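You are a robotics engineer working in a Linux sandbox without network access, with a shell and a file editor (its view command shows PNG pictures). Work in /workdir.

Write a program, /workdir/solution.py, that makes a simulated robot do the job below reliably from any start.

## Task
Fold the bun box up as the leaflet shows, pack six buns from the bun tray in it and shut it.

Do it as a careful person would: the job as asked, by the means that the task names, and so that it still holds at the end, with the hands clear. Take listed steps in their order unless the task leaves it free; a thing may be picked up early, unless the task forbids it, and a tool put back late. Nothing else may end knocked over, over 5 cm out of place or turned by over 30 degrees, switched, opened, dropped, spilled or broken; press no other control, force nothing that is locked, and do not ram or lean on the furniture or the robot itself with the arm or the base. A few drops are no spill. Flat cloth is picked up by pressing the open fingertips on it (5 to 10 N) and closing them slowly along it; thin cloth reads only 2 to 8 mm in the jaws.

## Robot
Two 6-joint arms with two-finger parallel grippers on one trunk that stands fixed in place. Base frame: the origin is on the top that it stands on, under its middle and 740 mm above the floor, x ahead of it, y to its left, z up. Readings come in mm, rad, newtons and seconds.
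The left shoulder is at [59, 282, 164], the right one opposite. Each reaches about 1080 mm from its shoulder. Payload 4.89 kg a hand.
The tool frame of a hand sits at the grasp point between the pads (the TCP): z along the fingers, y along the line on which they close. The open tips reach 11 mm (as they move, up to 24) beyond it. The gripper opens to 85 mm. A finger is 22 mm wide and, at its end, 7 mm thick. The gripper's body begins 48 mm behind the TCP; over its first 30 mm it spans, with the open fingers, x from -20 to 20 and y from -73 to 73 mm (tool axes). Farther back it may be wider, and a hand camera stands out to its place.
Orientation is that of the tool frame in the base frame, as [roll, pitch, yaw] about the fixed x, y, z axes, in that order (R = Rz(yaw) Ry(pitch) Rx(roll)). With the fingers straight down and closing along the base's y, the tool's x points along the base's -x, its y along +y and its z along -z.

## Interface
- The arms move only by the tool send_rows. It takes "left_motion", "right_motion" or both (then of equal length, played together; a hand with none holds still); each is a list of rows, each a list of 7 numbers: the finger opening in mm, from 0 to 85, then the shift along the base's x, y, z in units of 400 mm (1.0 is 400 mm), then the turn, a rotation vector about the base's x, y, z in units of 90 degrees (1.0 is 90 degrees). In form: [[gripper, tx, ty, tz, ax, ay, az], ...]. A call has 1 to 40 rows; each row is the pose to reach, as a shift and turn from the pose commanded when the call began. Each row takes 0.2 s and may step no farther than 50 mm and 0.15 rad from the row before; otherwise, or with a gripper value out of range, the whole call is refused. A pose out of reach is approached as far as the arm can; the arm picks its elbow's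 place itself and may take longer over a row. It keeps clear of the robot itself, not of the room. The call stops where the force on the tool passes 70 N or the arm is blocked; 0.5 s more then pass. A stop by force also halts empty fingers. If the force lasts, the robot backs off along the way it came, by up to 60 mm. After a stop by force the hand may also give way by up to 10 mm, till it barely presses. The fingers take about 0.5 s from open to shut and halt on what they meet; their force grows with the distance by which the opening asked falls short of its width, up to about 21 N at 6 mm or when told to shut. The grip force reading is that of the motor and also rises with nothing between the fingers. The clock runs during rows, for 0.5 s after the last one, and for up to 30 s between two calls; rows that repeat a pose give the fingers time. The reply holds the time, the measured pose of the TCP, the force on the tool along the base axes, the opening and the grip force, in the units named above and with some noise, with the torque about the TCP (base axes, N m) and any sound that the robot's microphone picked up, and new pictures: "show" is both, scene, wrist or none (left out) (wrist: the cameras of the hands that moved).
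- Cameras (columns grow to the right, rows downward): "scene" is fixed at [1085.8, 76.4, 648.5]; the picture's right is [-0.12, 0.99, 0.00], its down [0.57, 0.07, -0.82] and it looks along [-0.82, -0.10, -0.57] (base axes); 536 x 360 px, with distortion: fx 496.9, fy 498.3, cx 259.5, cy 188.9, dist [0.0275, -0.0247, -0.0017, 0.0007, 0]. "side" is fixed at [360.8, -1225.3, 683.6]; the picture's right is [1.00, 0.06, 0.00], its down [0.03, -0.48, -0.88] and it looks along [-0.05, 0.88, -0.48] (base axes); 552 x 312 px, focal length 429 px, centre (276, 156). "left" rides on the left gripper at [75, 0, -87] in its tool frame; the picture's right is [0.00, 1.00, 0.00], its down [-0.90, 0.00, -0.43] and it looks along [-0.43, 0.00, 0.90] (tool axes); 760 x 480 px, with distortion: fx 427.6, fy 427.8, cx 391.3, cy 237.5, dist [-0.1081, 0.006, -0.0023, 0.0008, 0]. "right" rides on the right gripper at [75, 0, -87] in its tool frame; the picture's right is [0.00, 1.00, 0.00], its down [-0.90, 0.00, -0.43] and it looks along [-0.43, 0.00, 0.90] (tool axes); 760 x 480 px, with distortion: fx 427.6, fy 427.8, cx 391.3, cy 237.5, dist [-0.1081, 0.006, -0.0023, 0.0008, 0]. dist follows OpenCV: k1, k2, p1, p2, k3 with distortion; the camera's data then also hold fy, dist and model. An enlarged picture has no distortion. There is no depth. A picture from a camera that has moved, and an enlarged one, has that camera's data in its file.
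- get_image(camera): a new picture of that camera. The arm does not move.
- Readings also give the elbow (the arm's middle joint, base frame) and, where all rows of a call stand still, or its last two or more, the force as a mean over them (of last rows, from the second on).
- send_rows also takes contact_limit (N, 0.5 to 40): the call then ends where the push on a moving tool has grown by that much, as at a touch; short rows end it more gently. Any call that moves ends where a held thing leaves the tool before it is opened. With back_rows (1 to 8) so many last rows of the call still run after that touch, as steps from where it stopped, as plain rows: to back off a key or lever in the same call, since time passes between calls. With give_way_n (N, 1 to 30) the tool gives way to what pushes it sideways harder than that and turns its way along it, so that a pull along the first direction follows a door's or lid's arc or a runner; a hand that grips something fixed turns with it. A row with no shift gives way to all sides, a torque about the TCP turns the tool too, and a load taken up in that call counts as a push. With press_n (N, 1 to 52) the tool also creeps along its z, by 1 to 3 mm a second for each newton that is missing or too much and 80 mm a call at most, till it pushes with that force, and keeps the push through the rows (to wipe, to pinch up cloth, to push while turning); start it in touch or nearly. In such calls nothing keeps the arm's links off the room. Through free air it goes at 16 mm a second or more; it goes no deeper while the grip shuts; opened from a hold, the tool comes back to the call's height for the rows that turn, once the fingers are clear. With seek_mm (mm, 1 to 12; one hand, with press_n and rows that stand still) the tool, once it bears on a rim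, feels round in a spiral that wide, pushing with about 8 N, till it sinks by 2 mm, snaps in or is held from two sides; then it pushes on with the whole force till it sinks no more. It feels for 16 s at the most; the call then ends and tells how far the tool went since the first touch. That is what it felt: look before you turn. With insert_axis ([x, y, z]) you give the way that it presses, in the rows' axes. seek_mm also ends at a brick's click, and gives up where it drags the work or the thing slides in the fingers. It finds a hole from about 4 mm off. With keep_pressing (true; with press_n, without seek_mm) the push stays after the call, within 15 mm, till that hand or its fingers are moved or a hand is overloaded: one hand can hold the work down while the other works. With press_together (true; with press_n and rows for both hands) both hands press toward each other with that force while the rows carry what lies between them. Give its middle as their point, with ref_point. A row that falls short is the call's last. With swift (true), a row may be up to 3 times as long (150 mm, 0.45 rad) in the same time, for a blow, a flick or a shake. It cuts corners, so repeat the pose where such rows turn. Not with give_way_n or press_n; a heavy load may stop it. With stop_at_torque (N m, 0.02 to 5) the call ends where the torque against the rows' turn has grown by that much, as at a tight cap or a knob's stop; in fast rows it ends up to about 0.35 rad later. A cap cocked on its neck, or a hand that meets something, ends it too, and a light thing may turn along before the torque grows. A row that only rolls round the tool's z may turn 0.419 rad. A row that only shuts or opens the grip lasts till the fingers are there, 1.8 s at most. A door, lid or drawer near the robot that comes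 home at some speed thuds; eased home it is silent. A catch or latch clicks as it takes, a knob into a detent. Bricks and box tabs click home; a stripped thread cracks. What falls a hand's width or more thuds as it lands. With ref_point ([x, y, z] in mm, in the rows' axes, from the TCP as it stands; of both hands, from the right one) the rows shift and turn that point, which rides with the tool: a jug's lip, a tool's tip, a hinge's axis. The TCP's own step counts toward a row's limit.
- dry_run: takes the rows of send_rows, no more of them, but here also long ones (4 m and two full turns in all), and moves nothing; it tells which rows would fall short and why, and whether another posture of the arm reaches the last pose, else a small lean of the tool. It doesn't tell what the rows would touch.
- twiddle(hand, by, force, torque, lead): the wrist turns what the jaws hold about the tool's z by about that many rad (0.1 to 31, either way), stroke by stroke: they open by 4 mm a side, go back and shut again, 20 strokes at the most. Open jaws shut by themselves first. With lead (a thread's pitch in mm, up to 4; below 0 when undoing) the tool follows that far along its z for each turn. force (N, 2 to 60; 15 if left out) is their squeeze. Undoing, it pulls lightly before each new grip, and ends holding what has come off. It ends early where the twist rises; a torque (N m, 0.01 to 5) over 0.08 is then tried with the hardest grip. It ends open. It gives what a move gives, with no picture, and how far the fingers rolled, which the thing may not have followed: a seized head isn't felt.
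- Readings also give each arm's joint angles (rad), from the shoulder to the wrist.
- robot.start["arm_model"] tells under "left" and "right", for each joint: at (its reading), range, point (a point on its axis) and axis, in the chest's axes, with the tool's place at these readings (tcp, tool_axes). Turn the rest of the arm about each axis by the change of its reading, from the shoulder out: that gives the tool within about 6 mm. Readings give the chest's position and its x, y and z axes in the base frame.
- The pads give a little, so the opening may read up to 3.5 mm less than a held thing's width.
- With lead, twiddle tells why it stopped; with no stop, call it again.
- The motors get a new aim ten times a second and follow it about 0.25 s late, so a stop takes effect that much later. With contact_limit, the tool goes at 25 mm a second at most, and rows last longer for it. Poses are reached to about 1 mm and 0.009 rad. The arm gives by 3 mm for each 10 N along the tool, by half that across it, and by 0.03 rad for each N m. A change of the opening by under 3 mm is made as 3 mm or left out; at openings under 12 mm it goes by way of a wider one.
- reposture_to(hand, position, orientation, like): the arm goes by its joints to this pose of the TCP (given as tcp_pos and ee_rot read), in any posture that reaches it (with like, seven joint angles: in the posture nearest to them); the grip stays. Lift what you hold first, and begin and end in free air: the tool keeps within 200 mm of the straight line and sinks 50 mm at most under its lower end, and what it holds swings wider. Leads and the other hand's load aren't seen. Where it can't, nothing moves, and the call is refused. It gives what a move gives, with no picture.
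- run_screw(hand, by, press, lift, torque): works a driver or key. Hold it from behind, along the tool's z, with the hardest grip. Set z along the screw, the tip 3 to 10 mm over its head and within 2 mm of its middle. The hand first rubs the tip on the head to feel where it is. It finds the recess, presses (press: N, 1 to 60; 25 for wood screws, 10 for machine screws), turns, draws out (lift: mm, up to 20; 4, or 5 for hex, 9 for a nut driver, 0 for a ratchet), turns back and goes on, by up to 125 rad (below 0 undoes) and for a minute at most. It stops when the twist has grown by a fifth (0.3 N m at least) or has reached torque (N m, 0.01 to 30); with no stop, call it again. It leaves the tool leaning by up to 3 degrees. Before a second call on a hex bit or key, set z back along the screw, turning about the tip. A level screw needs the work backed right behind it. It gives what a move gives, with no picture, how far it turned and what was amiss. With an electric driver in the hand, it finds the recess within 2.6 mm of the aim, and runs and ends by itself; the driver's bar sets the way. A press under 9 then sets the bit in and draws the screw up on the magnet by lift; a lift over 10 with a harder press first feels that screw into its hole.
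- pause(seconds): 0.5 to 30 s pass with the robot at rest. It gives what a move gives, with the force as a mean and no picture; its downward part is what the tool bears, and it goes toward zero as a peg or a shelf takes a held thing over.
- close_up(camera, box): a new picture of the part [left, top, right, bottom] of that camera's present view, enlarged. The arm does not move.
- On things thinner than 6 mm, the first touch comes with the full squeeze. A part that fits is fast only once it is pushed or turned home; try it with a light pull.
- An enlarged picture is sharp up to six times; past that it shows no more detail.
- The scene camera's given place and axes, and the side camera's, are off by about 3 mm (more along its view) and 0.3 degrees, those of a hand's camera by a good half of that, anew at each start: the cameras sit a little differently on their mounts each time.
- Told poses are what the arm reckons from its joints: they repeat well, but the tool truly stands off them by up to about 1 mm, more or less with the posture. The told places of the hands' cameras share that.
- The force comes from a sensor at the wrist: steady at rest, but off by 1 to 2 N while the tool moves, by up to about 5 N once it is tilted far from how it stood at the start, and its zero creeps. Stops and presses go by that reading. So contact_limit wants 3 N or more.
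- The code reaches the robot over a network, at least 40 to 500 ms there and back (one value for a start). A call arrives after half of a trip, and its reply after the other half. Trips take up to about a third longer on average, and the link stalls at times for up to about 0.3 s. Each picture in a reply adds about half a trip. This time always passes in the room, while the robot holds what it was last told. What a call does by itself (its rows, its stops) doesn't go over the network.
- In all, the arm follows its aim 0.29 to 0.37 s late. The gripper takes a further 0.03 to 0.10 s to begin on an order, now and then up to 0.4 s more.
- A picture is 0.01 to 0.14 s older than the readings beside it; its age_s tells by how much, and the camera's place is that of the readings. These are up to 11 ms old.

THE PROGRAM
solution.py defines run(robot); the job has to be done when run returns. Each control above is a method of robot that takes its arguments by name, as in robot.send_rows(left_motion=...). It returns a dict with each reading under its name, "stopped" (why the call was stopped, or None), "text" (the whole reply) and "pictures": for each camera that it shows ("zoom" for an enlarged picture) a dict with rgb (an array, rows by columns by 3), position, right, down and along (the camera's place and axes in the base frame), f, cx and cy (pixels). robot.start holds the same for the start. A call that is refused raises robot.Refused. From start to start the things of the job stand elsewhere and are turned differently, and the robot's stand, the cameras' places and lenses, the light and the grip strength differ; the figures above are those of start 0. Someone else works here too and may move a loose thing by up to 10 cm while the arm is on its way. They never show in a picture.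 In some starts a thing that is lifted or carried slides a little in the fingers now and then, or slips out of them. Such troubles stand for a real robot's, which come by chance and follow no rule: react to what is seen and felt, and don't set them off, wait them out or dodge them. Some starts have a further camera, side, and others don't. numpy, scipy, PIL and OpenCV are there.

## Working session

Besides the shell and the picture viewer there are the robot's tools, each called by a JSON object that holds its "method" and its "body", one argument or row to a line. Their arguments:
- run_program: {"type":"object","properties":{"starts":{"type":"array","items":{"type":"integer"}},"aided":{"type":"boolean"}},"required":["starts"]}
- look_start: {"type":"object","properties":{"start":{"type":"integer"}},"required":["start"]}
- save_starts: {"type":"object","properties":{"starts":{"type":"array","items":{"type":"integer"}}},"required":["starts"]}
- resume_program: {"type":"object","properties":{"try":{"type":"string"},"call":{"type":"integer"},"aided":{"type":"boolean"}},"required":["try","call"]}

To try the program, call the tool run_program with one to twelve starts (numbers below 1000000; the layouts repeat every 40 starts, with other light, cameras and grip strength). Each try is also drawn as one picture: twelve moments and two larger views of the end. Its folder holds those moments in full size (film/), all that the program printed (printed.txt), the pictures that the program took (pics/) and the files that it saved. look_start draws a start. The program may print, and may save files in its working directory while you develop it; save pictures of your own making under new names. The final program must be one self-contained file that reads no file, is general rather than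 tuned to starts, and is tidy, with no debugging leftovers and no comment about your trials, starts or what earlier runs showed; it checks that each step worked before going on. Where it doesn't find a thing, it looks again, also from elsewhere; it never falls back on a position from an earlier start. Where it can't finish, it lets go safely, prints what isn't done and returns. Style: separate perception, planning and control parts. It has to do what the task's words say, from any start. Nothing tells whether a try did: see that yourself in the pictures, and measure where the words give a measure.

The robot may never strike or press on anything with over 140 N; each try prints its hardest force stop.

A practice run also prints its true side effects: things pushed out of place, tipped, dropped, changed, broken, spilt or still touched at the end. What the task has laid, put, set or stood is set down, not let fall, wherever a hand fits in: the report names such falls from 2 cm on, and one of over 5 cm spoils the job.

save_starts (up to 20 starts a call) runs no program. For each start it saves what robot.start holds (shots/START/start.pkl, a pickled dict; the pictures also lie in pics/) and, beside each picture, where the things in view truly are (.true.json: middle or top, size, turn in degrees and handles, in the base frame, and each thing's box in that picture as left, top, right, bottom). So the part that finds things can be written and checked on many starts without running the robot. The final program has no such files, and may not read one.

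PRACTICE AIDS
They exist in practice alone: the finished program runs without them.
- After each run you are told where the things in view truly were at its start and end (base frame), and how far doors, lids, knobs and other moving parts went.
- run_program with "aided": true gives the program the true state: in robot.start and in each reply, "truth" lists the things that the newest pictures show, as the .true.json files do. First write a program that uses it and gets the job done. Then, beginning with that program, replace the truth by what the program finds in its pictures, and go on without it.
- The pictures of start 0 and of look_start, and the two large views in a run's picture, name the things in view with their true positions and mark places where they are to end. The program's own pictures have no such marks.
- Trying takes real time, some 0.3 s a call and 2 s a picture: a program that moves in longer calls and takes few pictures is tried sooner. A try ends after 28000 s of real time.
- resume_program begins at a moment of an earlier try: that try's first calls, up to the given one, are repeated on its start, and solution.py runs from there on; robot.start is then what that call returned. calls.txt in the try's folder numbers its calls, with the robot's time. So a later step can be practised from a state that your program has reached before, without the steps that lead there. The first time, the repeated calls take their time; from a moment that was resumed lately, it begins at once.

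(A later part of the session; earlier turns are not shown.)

```bash
cd /workdir && ls && wc -l src/*.py dev/trace.py tmp/mock.py
```

```text
__pycache__
dev
last
lg
mk
mkd
pics
runs
shots
solution.py
src
start0
sum
tmp
    88 src/00_head.py
    68 src/10_box.py
   187 src/20_arm.py
   211 src/30_view.py
   119 src/32_room.py
   134 src/40_room.py
   317 src/42_ways.py
   225 src/44_plan.py
   120 src/46_route.py
   136 src/50_arms.py
   171 src/52_skills.py
   406 src/60_job.py
    69 dev/trace.py
    55 tmp/mock.py
  2306 total
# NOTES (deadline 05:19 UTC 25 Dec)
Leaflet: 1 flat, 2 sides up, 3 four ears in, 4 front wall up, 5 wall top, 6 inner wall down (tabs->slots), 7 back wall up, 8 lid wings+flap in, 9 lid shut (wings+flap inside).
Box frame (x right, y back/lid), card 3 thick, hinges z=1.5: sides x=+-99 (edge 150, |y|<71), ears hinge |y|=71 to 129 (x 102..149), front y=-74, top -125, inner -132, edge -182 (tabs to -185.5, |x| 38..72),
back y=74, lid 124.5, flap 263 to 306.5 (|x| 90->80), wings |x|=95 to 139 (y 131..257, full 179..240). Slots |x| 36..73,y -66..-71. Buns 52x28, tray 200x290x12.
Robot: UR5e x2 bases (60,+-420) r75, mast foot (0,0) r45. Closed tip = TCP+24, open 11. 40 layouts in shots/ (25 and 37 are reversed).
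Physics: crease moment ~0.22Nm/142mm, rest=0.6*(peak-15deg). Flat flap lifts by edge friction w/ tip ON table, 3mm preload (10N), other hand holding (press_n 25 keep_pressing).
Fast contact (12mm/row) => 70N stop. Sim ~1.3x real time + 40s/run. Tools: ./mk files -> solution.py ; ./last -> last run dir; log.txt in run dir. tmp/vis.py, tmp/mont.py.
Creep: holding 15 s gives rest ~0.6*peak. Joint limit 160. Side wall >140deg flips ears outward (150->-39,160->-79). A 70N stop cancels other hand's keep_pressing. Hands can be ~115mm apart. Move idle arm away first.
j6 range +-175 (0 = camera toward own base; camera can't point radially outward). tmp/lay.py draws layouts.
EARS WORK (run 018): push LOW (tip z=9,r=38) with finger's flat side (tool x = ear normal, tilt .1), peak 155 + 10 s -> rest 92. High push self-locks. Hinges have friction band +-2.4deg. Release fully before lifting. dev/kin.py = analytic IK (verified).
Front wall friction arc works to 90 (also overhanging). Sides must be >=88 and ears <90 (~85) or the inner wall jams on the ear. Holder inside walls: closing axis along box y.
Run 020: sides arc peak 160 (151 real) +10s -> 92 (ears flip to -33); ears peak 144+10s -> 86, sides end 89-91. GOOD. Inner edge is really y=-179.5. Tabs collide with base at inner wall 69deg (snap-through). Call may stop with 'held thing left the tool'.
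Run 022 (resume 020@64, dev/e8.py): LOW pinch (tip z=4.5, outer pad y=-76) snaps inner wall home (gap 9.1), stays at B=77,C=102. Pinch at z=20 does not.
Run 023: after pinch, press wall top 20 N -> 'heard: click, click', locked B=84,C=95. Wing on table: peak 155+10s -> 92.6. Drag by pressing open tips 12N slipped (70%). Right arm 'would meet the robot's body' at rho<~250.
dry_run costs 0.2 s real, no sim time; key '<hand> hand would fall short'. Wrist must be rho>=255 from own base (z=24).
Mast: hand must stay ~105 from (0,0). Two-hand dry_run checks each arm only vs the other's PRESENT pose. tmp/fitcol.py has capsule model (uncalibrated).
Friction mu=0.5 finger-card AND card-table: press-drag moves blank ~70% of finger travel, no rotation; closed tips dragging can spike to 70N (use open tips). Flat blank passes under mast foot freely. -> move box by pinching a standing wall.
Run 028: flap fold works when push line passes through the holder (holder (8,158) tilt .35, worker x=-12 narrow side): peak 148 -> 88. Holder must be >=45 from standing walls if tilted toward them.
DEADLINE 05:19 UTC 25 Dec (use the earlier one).
```

```bash
cd /workdir && cat src/60_job.py
```

```text
# ---------------------------------------------------------------- the job: looking and getting about

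GLANCES = ((26, 50), (58, 50), (40, 300), (58, -150))  # a hand's tilt, and the x that it looks toward
HALF_OPEN = ((44, 9), (50, 50), (68, 55))  # angles of the back wall and the lid, once they were raised


def glance(hand, pose, tilt, x):
    """The pose in which a hand looks toward the robot's middle, its wrist staying where it is."""
    wrist = pose.p - WRIST_TO_TCP * pose.R[:, 2]
    way = unit((vec(x, 100 * SIDE[hand], 0) - wrist) * (1, 1, 0))
    z = way * sin(tilt) + DOWN * cos(tilt)
    return Pose(wrist + WRIST_TO_TCP * z, tool_axes(z, np.cross(z, way)), pose.gap)


def apart(one, two):
    """How far a thing's outer parts move from one spot to the other."""
    return norm(one[:2] - two[:2]) + 3 * abs(wrap(one[2] - two[2]))


class Bench:
    """What is known of the things on the table, and the looks and moves that keep it known."""

    def __init__(self, robot):
        self.arms, self.random = Arms(robot), np.random.default_rng(0)
        self.rest = dict(self.arms.aim)
        self.room, self.spot, self.folds, self.filled = None, None, {}, set()

    def things(self, but=None):
        packed = [bun_capsule(to_world(self.spot, Pack.PLACES[i])) for i in self.filled]
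        return join(self.room.things(but), lying(self.spot, box_capsules(self.folds)), *packed)

    def travel(self, goals, holding=False):
        """Takes each hand to the first of its poses. A hand without any makes way."""
        for hand, poses in plan_travel(self.room, self.things(), self.arms.aim, goals, self.random):
            self.arms.fly(hand, poses, holding=holding and hand in goals)

    def go_to_rest(self):
        self.travel({hand: stack([pose]) for hand, pose in self.rest.items()})

    def survey(self):
        """Finds the blank, the tray and its buns, the leaflet and the table's edge."""
        views = self.arms.views(HANDS)
        for count, (tilt, x) in enumerate(GLANCES):
            for hand in HANDS:
                self.arms.fly(hand, [glance(hand, self.rest[hand], tilt, x)])
            views += self.arms.views(HANDS)
            if count == 0:
                continue
            seen = views + self.arms.views(['scene'])
            box = fit_box(seen, search_box(seen, {}), {}, {})
            tray, buns = search_tray(seen)
            beyond = vec(*to_world(box.spot, 500 * Y)[:2], box.spot[2])
            leaflet, match = search_leaflet(seen, spots_near(beyond, 500, 300, 60))
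            on_table = np.vstack([to_world(box.spot, [0 * UP]), to_world(tray, TRAY_PLACES), 0 * UP])
            edge, contrast = search_table_edge(seen, leaflet, on_table)
            if box.share > 0.5 and np.median(buns) > 0.4 and match > 3 and contrast > 10:
                self.spot, self.room = box.spot, Room(edge, leaflet, tray, find_buns(seen))
                return
        raise Trouble('the box, the tray and the leaflet are not all to be seen')

    def looks_at(self, point):
        """Views of a point from above, by one hand after the other."""
        for hand, pose in plan_looks(self.room, self.things(), self.arms.aim, point):
            try:
                self.travel({hand: stack([pose])})
            except NoRoom:
                continue
            yield self.arms.views([hand, other(hand), 'scene'])

    def fit(self, views, shapes):
        """The best fit of the box in one of these shapes; where it was, or else farther off."""
        def fitted(spot, folds):
            return fit_box(views, spot, folds, {name: 8 if name in ('back', 'lid', 'flap') else 3
                                                for name in folds})

        fits = [fitted(self.spot, folds) for folds in shapes]
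        if max(fit.share for fit in fits) < 0.65:
            yaws = self.spot[2] + np.arange(-45, 46, 5)
            fits += [fitted(search_box(views, folds, self.spot[:2], yaws), folds) for folds in shapes]
        return max(fits, key=lambda fit: fit.share)

    def find_box(self, *shapes, anywhere=False):
        """Looks where the box is now; `anywhere` lets the hands go for a better view."""
        for views in itertools.chain([self.arms.views()], self.looks_at(self.spot) if anywhere else ()):
            fit = self.fit(views, shapes or [self.folds])
            if fit.share > 0.45 and fit.error < 4.5:
                self.spot = fit.spot
                return views, fit
        raise Trouble('the box does not look as it should')

    def find_leaflet(self, near):
        leaflet, match = search_leaflet(self.arms.views(), spots_near(near, 120, 100, 20))
        if match < 2:
            raise Trouble('the leaflet is not to be seen')
        self.room = self.room.having(leaflet=leaflet)

    def count_packed(self):
        """Looks into the box. Notes the places that hold a bun, and gives the buns that lie astray."""
        for views in self.looks_at(self.spot):
            self.spot = self.fit(views, [self.folds]).spot
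            buns = [bun for bun in find_buns(views[:1])
                    if rectangle_distance(self.spot, bun, 0, (95, 70)) < 0]
            off = norm(np.reshape(buns, (-1, 1, 3)) - to_world(self.spot, Pack.PLACES * (1, 1, 0)))
            self.filled = set(np.flatnonzero((off < 13).any(0)).tolist())
            return [bun for bun, row in zip(buns, off) if row.min() >= 13]
        raise Trouble('no hand can look into the box')

    def take_stock(self):
        """Finds all the buns anew: in the box, on the tray and between the two."""
        buns = self.count_packed()
        for point in (self.room.tray, (self.room.tray + self.spot) / 2):
            for views in self.looks_at(point):
                if len(buns) + len(self.filled) < len(Pack.PLACES):
                    buns += [bun for bun in find_buns(views[:1]) + find_buns(views)
                             if rectangle_distance(self.spot, bun, 0, (95, 70)) > 0]
                    buns = [bun for i, bun in enumerate(buns)
                            if all(norm(bun - earlier) > 35 for earlier in buns[:i])]
                if len(buns) + len(self.filled) >= len(Pack.PLACES):
                    self.room.buns = buns
                    return
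        self.room.buns = buns

    def carry(self, hand, grip, path):
        """Slides the box along a path of spots."""
        spots = np.vstack([path[:1], path, path[-1:]])
        spots[:, 2] = np.unwrap(spots[:, 2], period=360)
        spots = np.vstack([(spots[:-2] + 2 * spots[1:-1] + spots[2:]) / 4, spots[-1:]])
        ahead = placed(spots, grip.down)
        self.travel({hand: stack([placed(self.spot, rows_of(grip.poses, 0)), *zip(*ahead)])})
        self.find_box()
        if apart(self.spot, path[0]) > 30:
            raise Trouble('the box has been moved')
        if isinstance(grip, Drag):
            return self.drag(hand, grip, spots)
        worker = Worker(self.arms, hand, self.spot)
        worker.pinch(grip)
        self.arms.move(hand, [Pose(p, R, 0) for p, R, _ in zip(*ahead)][1:], 15)
        worker.let_go(grip)
        self.spot = spots[-1]
        self.find_box()

    def drag(self, hand, grip, spots):
        """The blank lags behind the fingers, so it is drawn on in strokes."""
        for _ in range(4 + len(spots) // 2):
            nearest = np.argmin(norm(spots[:, :2] - self.spot[:2]))
            way = (spots[min(nearest + 4, len(spots) - 1)] - self.spot) * (1, 1, 0)
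            if norm(way) < 5:
                return
            stroke = way + unit(way) * min(0.4 * norm(way), 15)
            Worker(self.arms, hand, self.spot).lower(shifted(grip.down, 4 * UP))
            self.arms.press(hand, 11)
            self.arms.move(hand, [shifted(self.arms.aim[hand], stroke)], 12, press_n=11)
            self.arms.lift(hand, grip.poses.p[0, 2])
            self.spot = self.spot + 0.7 * stroke
            self.find_box()

    def slide_leaflet(self, goal):
        """Takes the leaflet by its edge and slides it to a spot."""
        self.go_to_rest()
        self.find_leaflet(self.room.leaflet)
        if apart(self.room.leaflet, goal) < 30:
            return
        start = self.room.leaflet
        hand, grip = plan_leaflet_grip(self.room, self.things(self.room.board), goal)
        self.travel({hand: placed(start, grip.poses), other(hand): stack([self.rest[other(hand)]])})
        worker = Worker(self.arms, hand, start)
        worker.take_edge(grip)
        worker.spot = goal
        worker.move([grip.down._replace(gap=0)] * 2, 8)
        self.room = self.room.having(leaflet=goal)
        worker.leave_edge(grip)
        self.go_to_rest()
        self.find_leaflet(goal)
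        if apart(self.room.leaflet, goal) > 40:
            raise Trouble('the leaflet has not come along')


# ---------------------------------------------------------------- the job: its steps

STAGES = [[f'{side} wall' for side in SIDES],
          [f'{side} {end} ear' for side in SIDES for end in ENDS], ['front'],
          [f'{side} wing' for side in SIDES] + ['flap'], ['back']]
SKILLS = {Swing: Worker.swing, EarPush: Worker.turn_ear, FrontSwing: Worker.lock_front,
          BackSwing: Worker.raise_back}
MOST_TRIES = 7  # at one step


class Job(Bench):
    def __init__(self, robot):
        super().__init__(robot)
        self.done, self.tried = [], Counter()

    def get_ready(self, names, hands=HANDS):
        """Chooses one of the steps, and moves the box to where the hands can do it."""
        steps = [make_step(name, self.folds) for name in names]
        for step in steps:
            for i, work in enumerate(step.works):
                work.cost += 30 * self.tried[step.name, i]
        for _ in range(5):
            choice, carries = plan_step(self.room, self.spot, self.folds, steps, hands, self.random)
            for carry in carries:
                self.carry(*carry)
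            if still_fits(self.room, self.spot, choice, self.random):
                self.tried[choice.step.name, choice.step.works.index(choice.work)] += 1
                return choice
        raise Trouble('the box does not go where it is needed')

    def hover_over(self, choice, goals):
        """Brings the hands to their places, and makes sure that the box is still under them."""
        self.travel(goals)
        before = self.spot
        self.find_box()
        if apart(before, self.spot) > 25 or not still_fits(self.room, self.spot, choice, self.random):
            raise Trouble('the box has been moved')
        return [Worker(self.arms, hand, self.spot) for hand in goals]

    def confirm(self, step):
        """Makes sure that the box has the shape that the step was to give it."""
        views, _ = self.find_box(step.after, self.folds, anywhere=True)
        for views in itertools.chain([views], self.looks_at(self.spot)):
            rather = shows_rather(views, self.spot, step.after, self.folds)
            if abs(rather) > 0.3:
                break
        if rather < 0.1:
            raise Trouble(f'the {step.name} has not stayed')
        self.folds = step.after
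        self.done.append(step.name)

    def fold(self, names):
        choice = self.get_ready(names)
        work, hold = choice.work, choice.hold
        worker, holder = self.hover_over(choice, {choice.hand: placed(self.spot, work.poses),
                                                  other(choice.hand): placed(self.spot, hold.poses)})
        holder.hold(hold, work.holding)
        worker.try_out(work)
        SKILLS[type(work)](worker, work)
        worker.leave(work)
        holder.let_go(hold)
        self.confirm(choice.step)

    def bun_grip(self, hand, bun):
        """The best poses over and round a bun for a hand, or None."""
        poses = [around_bun(bun, tool_axes(DOWN, heading(yaw)))._replace(gap=gap)
                 for yaw in range(0, 360, 15) for gap in (70, 60)]
        both = stack([stack([hover(pose, 125), pose]) for pose in poses])
        arm = Arm(hand, both)
        margin = self.room.arm_margin(arm, self.things(bun)).min(1)
        costs = (tight(margin) - 2 * both.gap[:, 1]
                 + abs(arm.roll[:, 1] - stance_of(hand, self.arms.aim[hand])[5]) / 10)
        costs[margin < -8] = np.inf
        return rows_of(both, costs.argmin()) if costs.min() < np.inf else None

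    def take_bun(self, hand, then):
        """Takes the bun that lies nearest to the box. Gives the pose in which it was gripped."""
        buns = sorted(self.room.buns, key=lambda bun: norm(bun[:2] - self.spot[:2]))
        bun = next((bun for bun in buns if self.bun_grip(hand, bun)), None)
        if bun is None:
            raise Trouble('no bun is within reach')
        poses = self.bun_grip(hand, bun)
        self.travel({hand: stack([*zip(*poses), *zip(*then)])})
        found = [each for each in find_buns(self.arms.views([hand])) if norm(each - bun) < 20]
        if not found:
            raise Trouble('the bun has been moved')
        grip = shifted(rows_of(poses, 1), found[0] - bun)
        if self.arms.ease_down(hand, grip, 24):
            raise Trouble('a finger came down on something')
        self.arms.grip(hand, BUN_GRIP)
        if not self.arms.holds(hand):
            raise Trouble('the jaws did not get the bun')
        self.room.buns = [each for each in self.room.buns if each is not bun]
        return grip._replace(gap=BUN_GRIP)

    def set_bun_down(self, hand, pose):
        self.arms.ease_down(hand, pose, 10)
        self.arms.grip(hand, BUN_GRIP + 11)
        self.arms.lift(hand, 130)

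    def pack(self):
        """Takes a loose bun and sets it down on a free place in the box."""
        hands = [hand for hand in HANDS if any(self.bun_grip(hand, bun) for bun in self.room.buns)]
        if not hands:
            raise Trouble('no bun is within reach')
        self.tried.clear()
        choice = self.get_ready(['bun'], hands)
        hand, place = choice.hand, min(set(range(len(Pack.PLACES))) - self.filled)
        down = around_bun(Pack.PLACES[place], choice.work.R)._replace(gap=BUN_GRIP)
        grip = self.take_bun(hand, placed(self.spot, choice.work.poses))
        try:
            self.arms.lift(hand, 100, holding=True)
            self.travel({hand: placed(self.spot, stack([hover(down, 105), down]))}, holding=True)
            before = self.spot
            self.find_box()
            if apart(before, self.spot) > 25 or not self.arms.holds(hand):
                raise Trouble('the bun or the box is not where it was')
        except Trouble:
            if self.arms.holds(hand):
                self.travel({hand: stack([hover(grip, 105), grip])})
                self.set_bun_down(hand, grip)
            raise
        self.set_bun_down(hand, placed(self.spot, down))
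        self.filled.add(place)

    def check_packed(self):
        self.take_stock()
        if len(self.filled) < len(Pack.PLACES):
            raise Trouble('not all the buns lie in their places')
        self.done.append('buns')

    def shut(self):
        choice = self.get_ready(['lid'])
        work, hold, hand = choice.work, choice.hold, choice.hand
        laid = {**self.folds, 'back': 90, 'lid': 70}
        waiting, route = plan_waiting(
            self.room, join(self.room.things(), lying(self.spot, box_capsules(laid))), other(hand),
            placed(self.spot, rows_of(hold.poses, 0)),
            swept(hand, placed(self.spot, work.poses)),
            Arm(hand, placed(self.spot, work.laying(160))).body, self.random)
        worker, stop = self.hover_over(choice, {hand: placed(self.spot, work.poses),
                                                other(hand): stack([waiting])})
        worker.try_out(work)
        worker.lay_lid(work)
        self.arms.fly(stop.hand, route)
        stop.back_up(hold, worker, work)
        worker.tuck_flap(work)
        worker.press_lid(work)
        stop.move([hold.at(20)], 8)
        stop.leave(hold)
        self.arms.lift(hand, HOVER)
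        self.spot = self.spot + worker.offset * (1, 1, 0)
        self.confirm(choice.step)

    def next_step(self):
        for stage in STAGES:
            if names := [name for name in stage if name not in self.done]:
                return self.fold(names)
        if len(self.filled) < len(Pack.PLACES):
            return self.pack()
        return self.shut() if 'buns' in self.done else self.check_packed()

    def let_go(self):
        for hand in HANDS:
            self.arms.settle(hand)
            pose = self.arms.measured(hand)
            if pose.p[2] < 260:
                if pose.gap > 0.5:
                    self.arms.grip(hand, min(85, pose.gap + 12))
                self.arms.lift(hand, max(130, pose.p[2] + 30))

    def look_again(self):
        """Finds out how things stand after a step that went wrong."""
        if 'buns' in self.done:
            shapes = [{**self.folds, 'back': back, 'lid': lid} for back, lid in HALF_OPEN]
            self.folds = self.find_box(*shapes, anywhere=True)[1].folds
        elif 'back' in self.done:
            self.find_box(anywhere=True)
            self.take_stock()
        else:
            self.find_box(anywhere=True)

    def persist(self, action, recover):
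        """Does something, and tries again while that goes wrong."""
        for count in range(MOST_TRIES):
            try:
                if count:
                    self.let_go()
                    recover()
                return action()
            except Trouble as trouble:
                if count == MOST_TRIES - 1:
                    raise
                print(f'Trying again: {trouble}.')
                self.room.caution += 8 * isinstance(trouble, Blocked)

    def make_room(self, least):
        """Slides the leaflet aside if that lets a shoulder swing by so many degrees more."""
        goal, gain = leaflet_aside(self.room)
        if gain > least:
            self.persist(lambda: self.slide_leaflet(goal), lambda: None)

    def work(self):
        if not self.room:
            self.survey()
        self.make_room(20)
        while 'lid' not in self.done:
            self.persist(self.next_step, self.look_again)
            self.room.caution = 0

    def tidy_up(self):
        self.let_go()
        if self.room.leaflet is not self.room.home:
            self.persist(lambda: self.slide_leaflet(self.room.home), lambda: None)
        self.go_to_rest()


def run(robot):
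    job = Job(robot)
    try:
        job.work()
    except Trouble as trouble:
        missing = [name for name in [*sum(STAGES, []), 'buns', 'lid'] if name not in job.done]
        print(f'Giving up: {trouble}. Not done: {", ".join(missing)}.')
    try:
        if job.room:
            job.tidy_up()
    except Trouble as trouble:
        print(f'Not tidied up: {trouble}.')
```

```bash
cd /workdir && cat src/00_head.py src/10_box.py src/20_arm.py
```

```text
"""Folds the bun box up, packs six buns in it and shuts it.

Lengths are in mm and angles in degrees. The parts, in this order: the models of the box and
the arms, perception, planning, control, and the job that ties them together.
"""
import copy
import itertools
import re
from collections import Counter, namedtuple

import cv2
import numpy as np
from scipy.sparse import csr_matrix
from scipy.sparse.csgraph import dijkstra
from scipy.spatial.transform import Rotation

X, Y, UP = np.eye(3)
DOWN = -UP
HANDS = ('left', 'right')


class Trouble(Exception):
    """A step did not go as planned."""


class NoRoom(Trouble):
    """The planner finds no way."""


class Blocked(Trouble):
    """The arms' controller will not go there."""


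def other(hand):
    return HANDS[hand == 'left']


def sin(degrees):
    return np.sin(np.radians(degrees))


def cos(degrees):
    return np.cos(np.radians(degrees))


def wrap(degrees):
    return (degrees + 180) % 360 - 180


def vec(*values):
    return np.array(values, float)


def dot(a, b):
    return np.einsum('...i,...i->...', a, b)


def norm(v):
    return np.sqrt(dot(v, v))


def unit(v):
    v = np.asarray(v, float)
    return v / (norm(v)[..., None] + 1e-12)


def turn(axis, degrees):
    return Rotation.from_rotvec(unit(axis) * np.radians(degrees)).as_matrix()


def heading(degrees):
    return np.stack([cos(degrees), sin(degrees), 0 * np.asarray(degrees)], -1)


def yaw_matrix(degrees):
    x = heading(degrees)
    return np.stack([x, np.cross(UP, x), np.broadcast_to(UP, x.shape)], -1)


def to_world(spot, points):
    """Points of a frame that lies on the table at spot (x, y, yaw), in the base frame."""
    return np.asarray(points, float) @ yaw_matrix(spot[2]).T + vec(spot[0], spot[1], 0)


def to_local(spot, points):
    return (np.asarray(points, float) - vec(spot[0], spot[1], 0)) @ yaw_matrix(spot[2])


# ---------------------------------------------------------------- model: the things of the job

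# The box frame lies under the middle of the box's floor, with y toward the lid. A panel turns up
# about the line that lies `hinge` along `out` in the flat blank.
Panel = namedtuple('Panel', 'parent out hinge outline')

CARD = 3
BUN_RADIUS = 26
TRAY_HALF = vec(100, 145)
TRAY_PLACES = np.array([(x, y, 0) for x in (-45, 45) for y in (-90, 0, 90)], float)
LEAFLET_HALF_WIDTH, LEAFLET_LENGTH, LEAFLET_LEAN = 215, 310, 31
SIDES = {'left': -1, 'right': 1}
ENDS = {'front': -1, 'back': 1}


def symmetric(*half):
    return np.array(half + tuple((-x, y) for x, y in half[::-1]), float)


def blank_panels():
    panels = {
        'floor': Panel(None, Y, 0, symmetric((99, -74), (99, 74))),
        'front': Panel('floor', -Y, 74, symmetric((99, -125), (99, -74))),
        'rim': Panel('front', -Y, 125, symmetric((97, -132), (97, -125))),
        'inner': Panel('rim', -Y, 132, symmetric((94.5, -179.5), (97, -132))),
        'back': Panel('floor', Y, 74, symmetric((99, 74), (99, 124.5))),
        'lid': Panel('back', Y, 124.5, symmetric((95.5, 124.5), (95.5, 263))),
        'flap': Panel('lid', Y, 263, symmetric((90, 263), (78.5, 305.5))),
    }
    for side, sx in SIDES.items():
        panels[f'{side} wall'] = Panel('floor', sx * X, 99, vec(sx, 1) * vec(
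            (99, -71), (150.5, -71), (150.5, 71), (99, 71)))
        panels[f'{side} wing'] = Panel('lid', sx * X, 95, vec(sx, 1) * vec(
            (95, 130), (120, 147), (138.5, 177), (138.5, 240), (95, 257)))
        for end, sy in ENDS.items():
            panels[f'{side} {end} ear'] = Panel(f'{side} wall', sy * Y, 71, vec(sx, sy) * vec(
                (103, 71), (149, 71), (149, 113), (138, 129.5), (103, 129.5)))
    return panels


PANELS = blank_panels()


def panel_frames(folds):
    """For each panel, the turn and shift that take it from the flat blank to its place."""
    frames = {}
    for name, (parent, out, hinge, _) in PANELS.items():
        R, t = frames.get(parent, (np.eye(3), np.zeros(3)))
        if folds.get(name):
            own, pivot = turn(np.cross(out, UP), folds[name]), out * hinge + UP * CARD / 2
            R, t = R @ own, t + R @ (pivot - own @ pivot)
        frames[name] = R, t
    return frames


def on_panel(frame, points, level=CARD / 2):
    R, t = frame
    return np.asarray(points) @ R[:, :2].T + level * R[:, 2] + t


def along_outline(outline, step):
    """Points along a polygon, and its direction at each."""
    points, ways = [], []
    for a, b in zip(outline, np.roll(outline, -1, 0)):
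        count = max(1, round(norm(b - a) / step))
        points += [a + (b - a) * (i + 0.5) / count for i in range(count)]
        ways += [unit(b - a)] * count
    return np.array(points), np.array(ways)
# ---------------------------------------------------------------- model: the arms

Pose = namedtuple('Pose', 'p R gap')
Capsules = namedtuple('Capsules', 'a b r')

SIDE = {'left': 1, 'right': -1}
SHOULDER = {hand: vec(60, 420 * side, 164) for hand, side in SIDE.items()}
UPPER_ARM, FOREARM, WRIST_OFFSET, WRIST_LINK, WRIST_TO_TCP = 425, 392.2, 133.3, 100, 242
CAMERA_TILT = 25.5

# The capsules of an arm: shoulder, upper arm, elbow, forearm, two wrist links, and from HAND on
# the hand's body, palm, camera, two knuckles and, from FINGERS on, two fingers.
ARM_RADII = vec(66, 52, 58, 42, 48, 41, 40, 22, 21, 11, 11, 11, 11)
KEPT_FREE = vec(21, 24, 42, 12, 17, 0, 4, 0, 0, 0, 0, 0, 0)  # between the arms, beyond these radii
WRIST, HAND, FINGERS = 4, 6, 11


def capsules(*items):
    a, b, r = zip(*items)
    return Capsules(np.array(a, float), np.array(b, float), np.array(r, float))


def join(*groups):
    return Capsules(*(np.concatenate(field) for field in zip(*groups)))


def some(group, index):
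    return Capsules(group.a[..., index, :], group.b[..., index, :], group.r[index])


MAST = capsules(((0, 0, 0), (0, 0, 900), 24), ((0, 0, 0), (0, 0, 25), 50),
                ((15, 0, 70), (-90, 0, 70), 35))
PEDESTAL = {hand: capsules((at - 164 * UP, at, 76)) for hand, at in SHOULDER.items()}


def clearance(one, two, extra=0):
    """The least distance between two groups of capsules; both may come in batches."""
    a, u, b, v = (np.asarray(part, np.float32)
                  for part in (one.a, one.b - one.a, two.a, two.b - two.a))

    def pairs(p, q):
        return np.tensordot(p, q, (-1, -1)) if q.ndim == 2 else p @ q.swapaxes(-1, -2)

    uu, vv = dot(u, u)[..., None] + 1e-3, dot(v, v)[..., None, :] + 1e-3
    uv, uw = pairs(u, v), dot(u, a)[..., None] - pairs(u, b)
    vw = pairs(a, v) - dot(v, b)[..., None, :]
    ww = dot(a, a)[..., None] + dot(b, b)[..., None, :] - 2 * pairs(a, b)
    s = np.clip((uv * vw - vv * uw) / (1.00001 * uu * vv - uv * uv), 0, 1)
    t = np.clip((uv * s + vw) / vv, 0, 1)
    s = np.clip((uv * t - uw) / uu, 0, 1)
    apart = np.sqrt(abs(ww + s * (s * uu + 2 * (uw - t * uv)) + t * (t * vv - 2 * vw)))
    return (apart - np.float32(one.r[:, None] + two.r + extra)).min((-1, -2))


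def arm_clearance(one, two):
    """The clearance of two arms as their controller sees it; `two` may hold several poses."""
    palm = np.outer(np.arange(len(ARM_RADII)) <= HAND, np.eye(len(ARM_RADII))[HAND + 1]) * 16
    extra = KEPT_FREE[:, None] + KEPT_FREE + palm + palm.T
    return clearance(one, two, np.tile(extra, len(two.r) // len(ARM_RADII)))


def tip_reach(gap):
    """How far the fingertips stand out beyond the TCP at this opening."""
    return 24 + 57.15 * (np.sqrt(1 - (np.asarray(gap) / 114.3 - 0.0924) ** 2) - 0.9957)


def tool_axes(along, closing):
    z = unit(along)
    y = unit(closing - z * dot(closing, z))
    return np.column_stack([np.cross(y, z), y, z])


def tip_at(point, R, gap=0):
    return Pose(point - R[:, 2] * tip_reach(gap), R, gap)


def shifted(pose, by):
    return pose._replace(p=pose.p + by)


def stack(poses):
    return Pose(*(np.array(field, float) for field in zip(*poses)))


def placed(spot, pose):
    """Poses given in the box frame, in the base frame; a batch of spots adds a first axis."""
    spot = np.asarray(spot, float)
    spot = spot.reshape(spot.shape[:-1] + (1,) * np.ndim(pose.gap) + (3,))
    M = yaw_matrix(spot[..., 2])
    p = dot(M, pose.p[..., None, :]) + spot * vec(1, 1, 0)
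    return Pose(p, M @ pose.R, pose.gap + 0 * p[..., 0])


def hand_segments(pose):
    """The two ends of each capsule from HAND on."""
    p, (x, y, z) = pose.p, np.moveaxis(pose.R, -1, 0)
    gap = np.asarray(pose.gap, float)[..., None]
    wide = gap / 85
    ends = [(p - 255 * z, p - 135 * z), (p - 76 * z - 22 * y, p - 76 * z + 22 * y),
            (p + 82 * x - 98 * z, p + 45 * x - 116 * z)]
    ends += [(p + s * (52 + 13 * wide) * y - (62 + 22 * wide) * z,
              p + s * (22 + 44 * wide) * y - (26 + 12 * wide) * z) for s in (1, -1)]
    ends += [(p + s * (gap / 2 + 4) * y - (45 + 5 * wide) * z,
              p + s * (gap / 2 + 2) * y + (tip_reach(gap) - 10) * z) for s in (1, -1)]
    return ends


def as_capsules(ends, radii):
    return Capsules(*(np.stack(np.broadcast_arrays(*field), -2) for field in zip(*ends)), radii)


def hand_capsules(pose):
    return as_capsules(hand_segments(pose), ARM_RADII[HAND:])


def wrist_axes(hand, p, z):
    """The wrist's centre from the shoulder, the arm's plane and the axis of the fifth joint."""
    side = SIDE[hand]
    wrist = p - WRIST_TO_TCP * z - SHOULDER[hand]
    out = np.maximum(norm(wrist[..., :2]), WRIST_OFFSET + 1)
    swing = np.degrees(np.arctan2(wrist[..., 1], wrist[..., 0])
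                       + side * np.arcsin(WRIST_OFFSET / out))
    ahead = heading(swing)
    inward = side * np.cross(ahead, UP)
    return wrist, swing, ahead, inward, side * unit(np.cross(inward, z))


class Arm:
    """The joint angles and the capsules of an arm at a pose, or at a batch of poses."""

    def __init__(self, hand, pose):
        z, x = pose.R[..., 2], pose.R[..., 0]
        wrist, self.swing, ahead, inward, fifth = wrist_axes(hand, pose.p, z)
        span = wrist - WRIST_LINK * fifth
        far, high = dot(span, ahead), span[..., 2]
        self.bend = np.degrees(np.arccos(np.clip(
            (far ** 2 + high ** 2 - UPPER_ARM ** 2 - FOREARM ** 2) / (2 * UPPER_ARM * FOREARM),
            -1, 1)))
        self.lean = np.degrees(np.arctan2(far, high) - np.arctan2(
            FOREARM * sin(self.bend), UPPER_ARM + FOREARM * cos(self.bend)))
        self.roll = np.degrees(np.arctan2(dot(np.cross(fifth, x), z), -dot(fifth, x)))
        base = SHOULDER[hand]
        elbow = base + UPPER_ARM * (ahead * sin(self.lean)[..., None]
                                    + UP * cos(self.lean)[..., None])
        centre = base + wrist
        first = centre - WRIST_LINK * fifth - WRIST_OFFSET * inward
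        ends = [(base + 38 * inward, base + 150 * inward),
                (base + 138 * inward, elbow + 138 * inward),
                (elbow + 20 * inward, elbow + 145 * inward), (elbow, first),
                (first, first + 110 * inward), (centre - 122 * fifth, centre)]
        self.hand = hand
        self.body = as_capsules(ends + hand_segments(pose), ARM_RADII)

    def own_margin(self):
        """How far the arm is from its joints' ends and from its own pedestal and shoulder."""
        joints = np.minimum.reduce([2 * (168 - abs(self.roll)), 3 * (160 - self.bend),
                                    self.bend - 15, 160 - abs(self.swing)])
        return np.minimum.reduce([
            joints,
            clearance(some(self.body, slice(WRIST, None)), PEDESTAL[self.hand]) - 16,
            clearance(some(self.body, slice(WRIST + 1, None)), some(self.body, slice(2))) - 20])


def rolled(hand, p, z, roll):
    """The tool's axes, given its z and the angle of the last joint."""
    fifth = wrist_axes(hand, p, z)[4]
    x = np.cross(z, fifth) * sin(roll)[..., None] - fifth * cos(roll)[..., None]
    return np.stack([x, np.cross(z, x), z], -1)


def stance_of(hand, pose):
    """A pose as numbers between which the arm moves well.

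    They are the TCP's bearing and distance from the shoulder, its height, two tilts and the roll.
    """
    out = pose.p - SHOULDER[hand]
    bearing = np.degrees(np.arctan2(out[1], out[0]))
    tilts = (pose.R[:, 2] @ yaw_matrix(bearing))[:2]
    return vec(bearing, norm(out[:2]), pose.p[2], *tilts, Arm(hand, pose).roll)


def posed(hand, stances, gap):
    bearing, out, height, ahead, aside, roll = np.moveaxis(stances, -1, 0)
    p = SHOULDER[hand] * (1, 1, 0) + out[..., None] * heading(bearing) + height[..., None] * UP
    z = np.stack([ahead, aside, -np.sqrt(1 - ahead ** 2 - aside ** 2)], -1)
    z = dot(yaw_matrix(bearing), z[..., None, :])
    return Pose(p, rolled(hand, p, z, roll), gap + 0 * roll)
```

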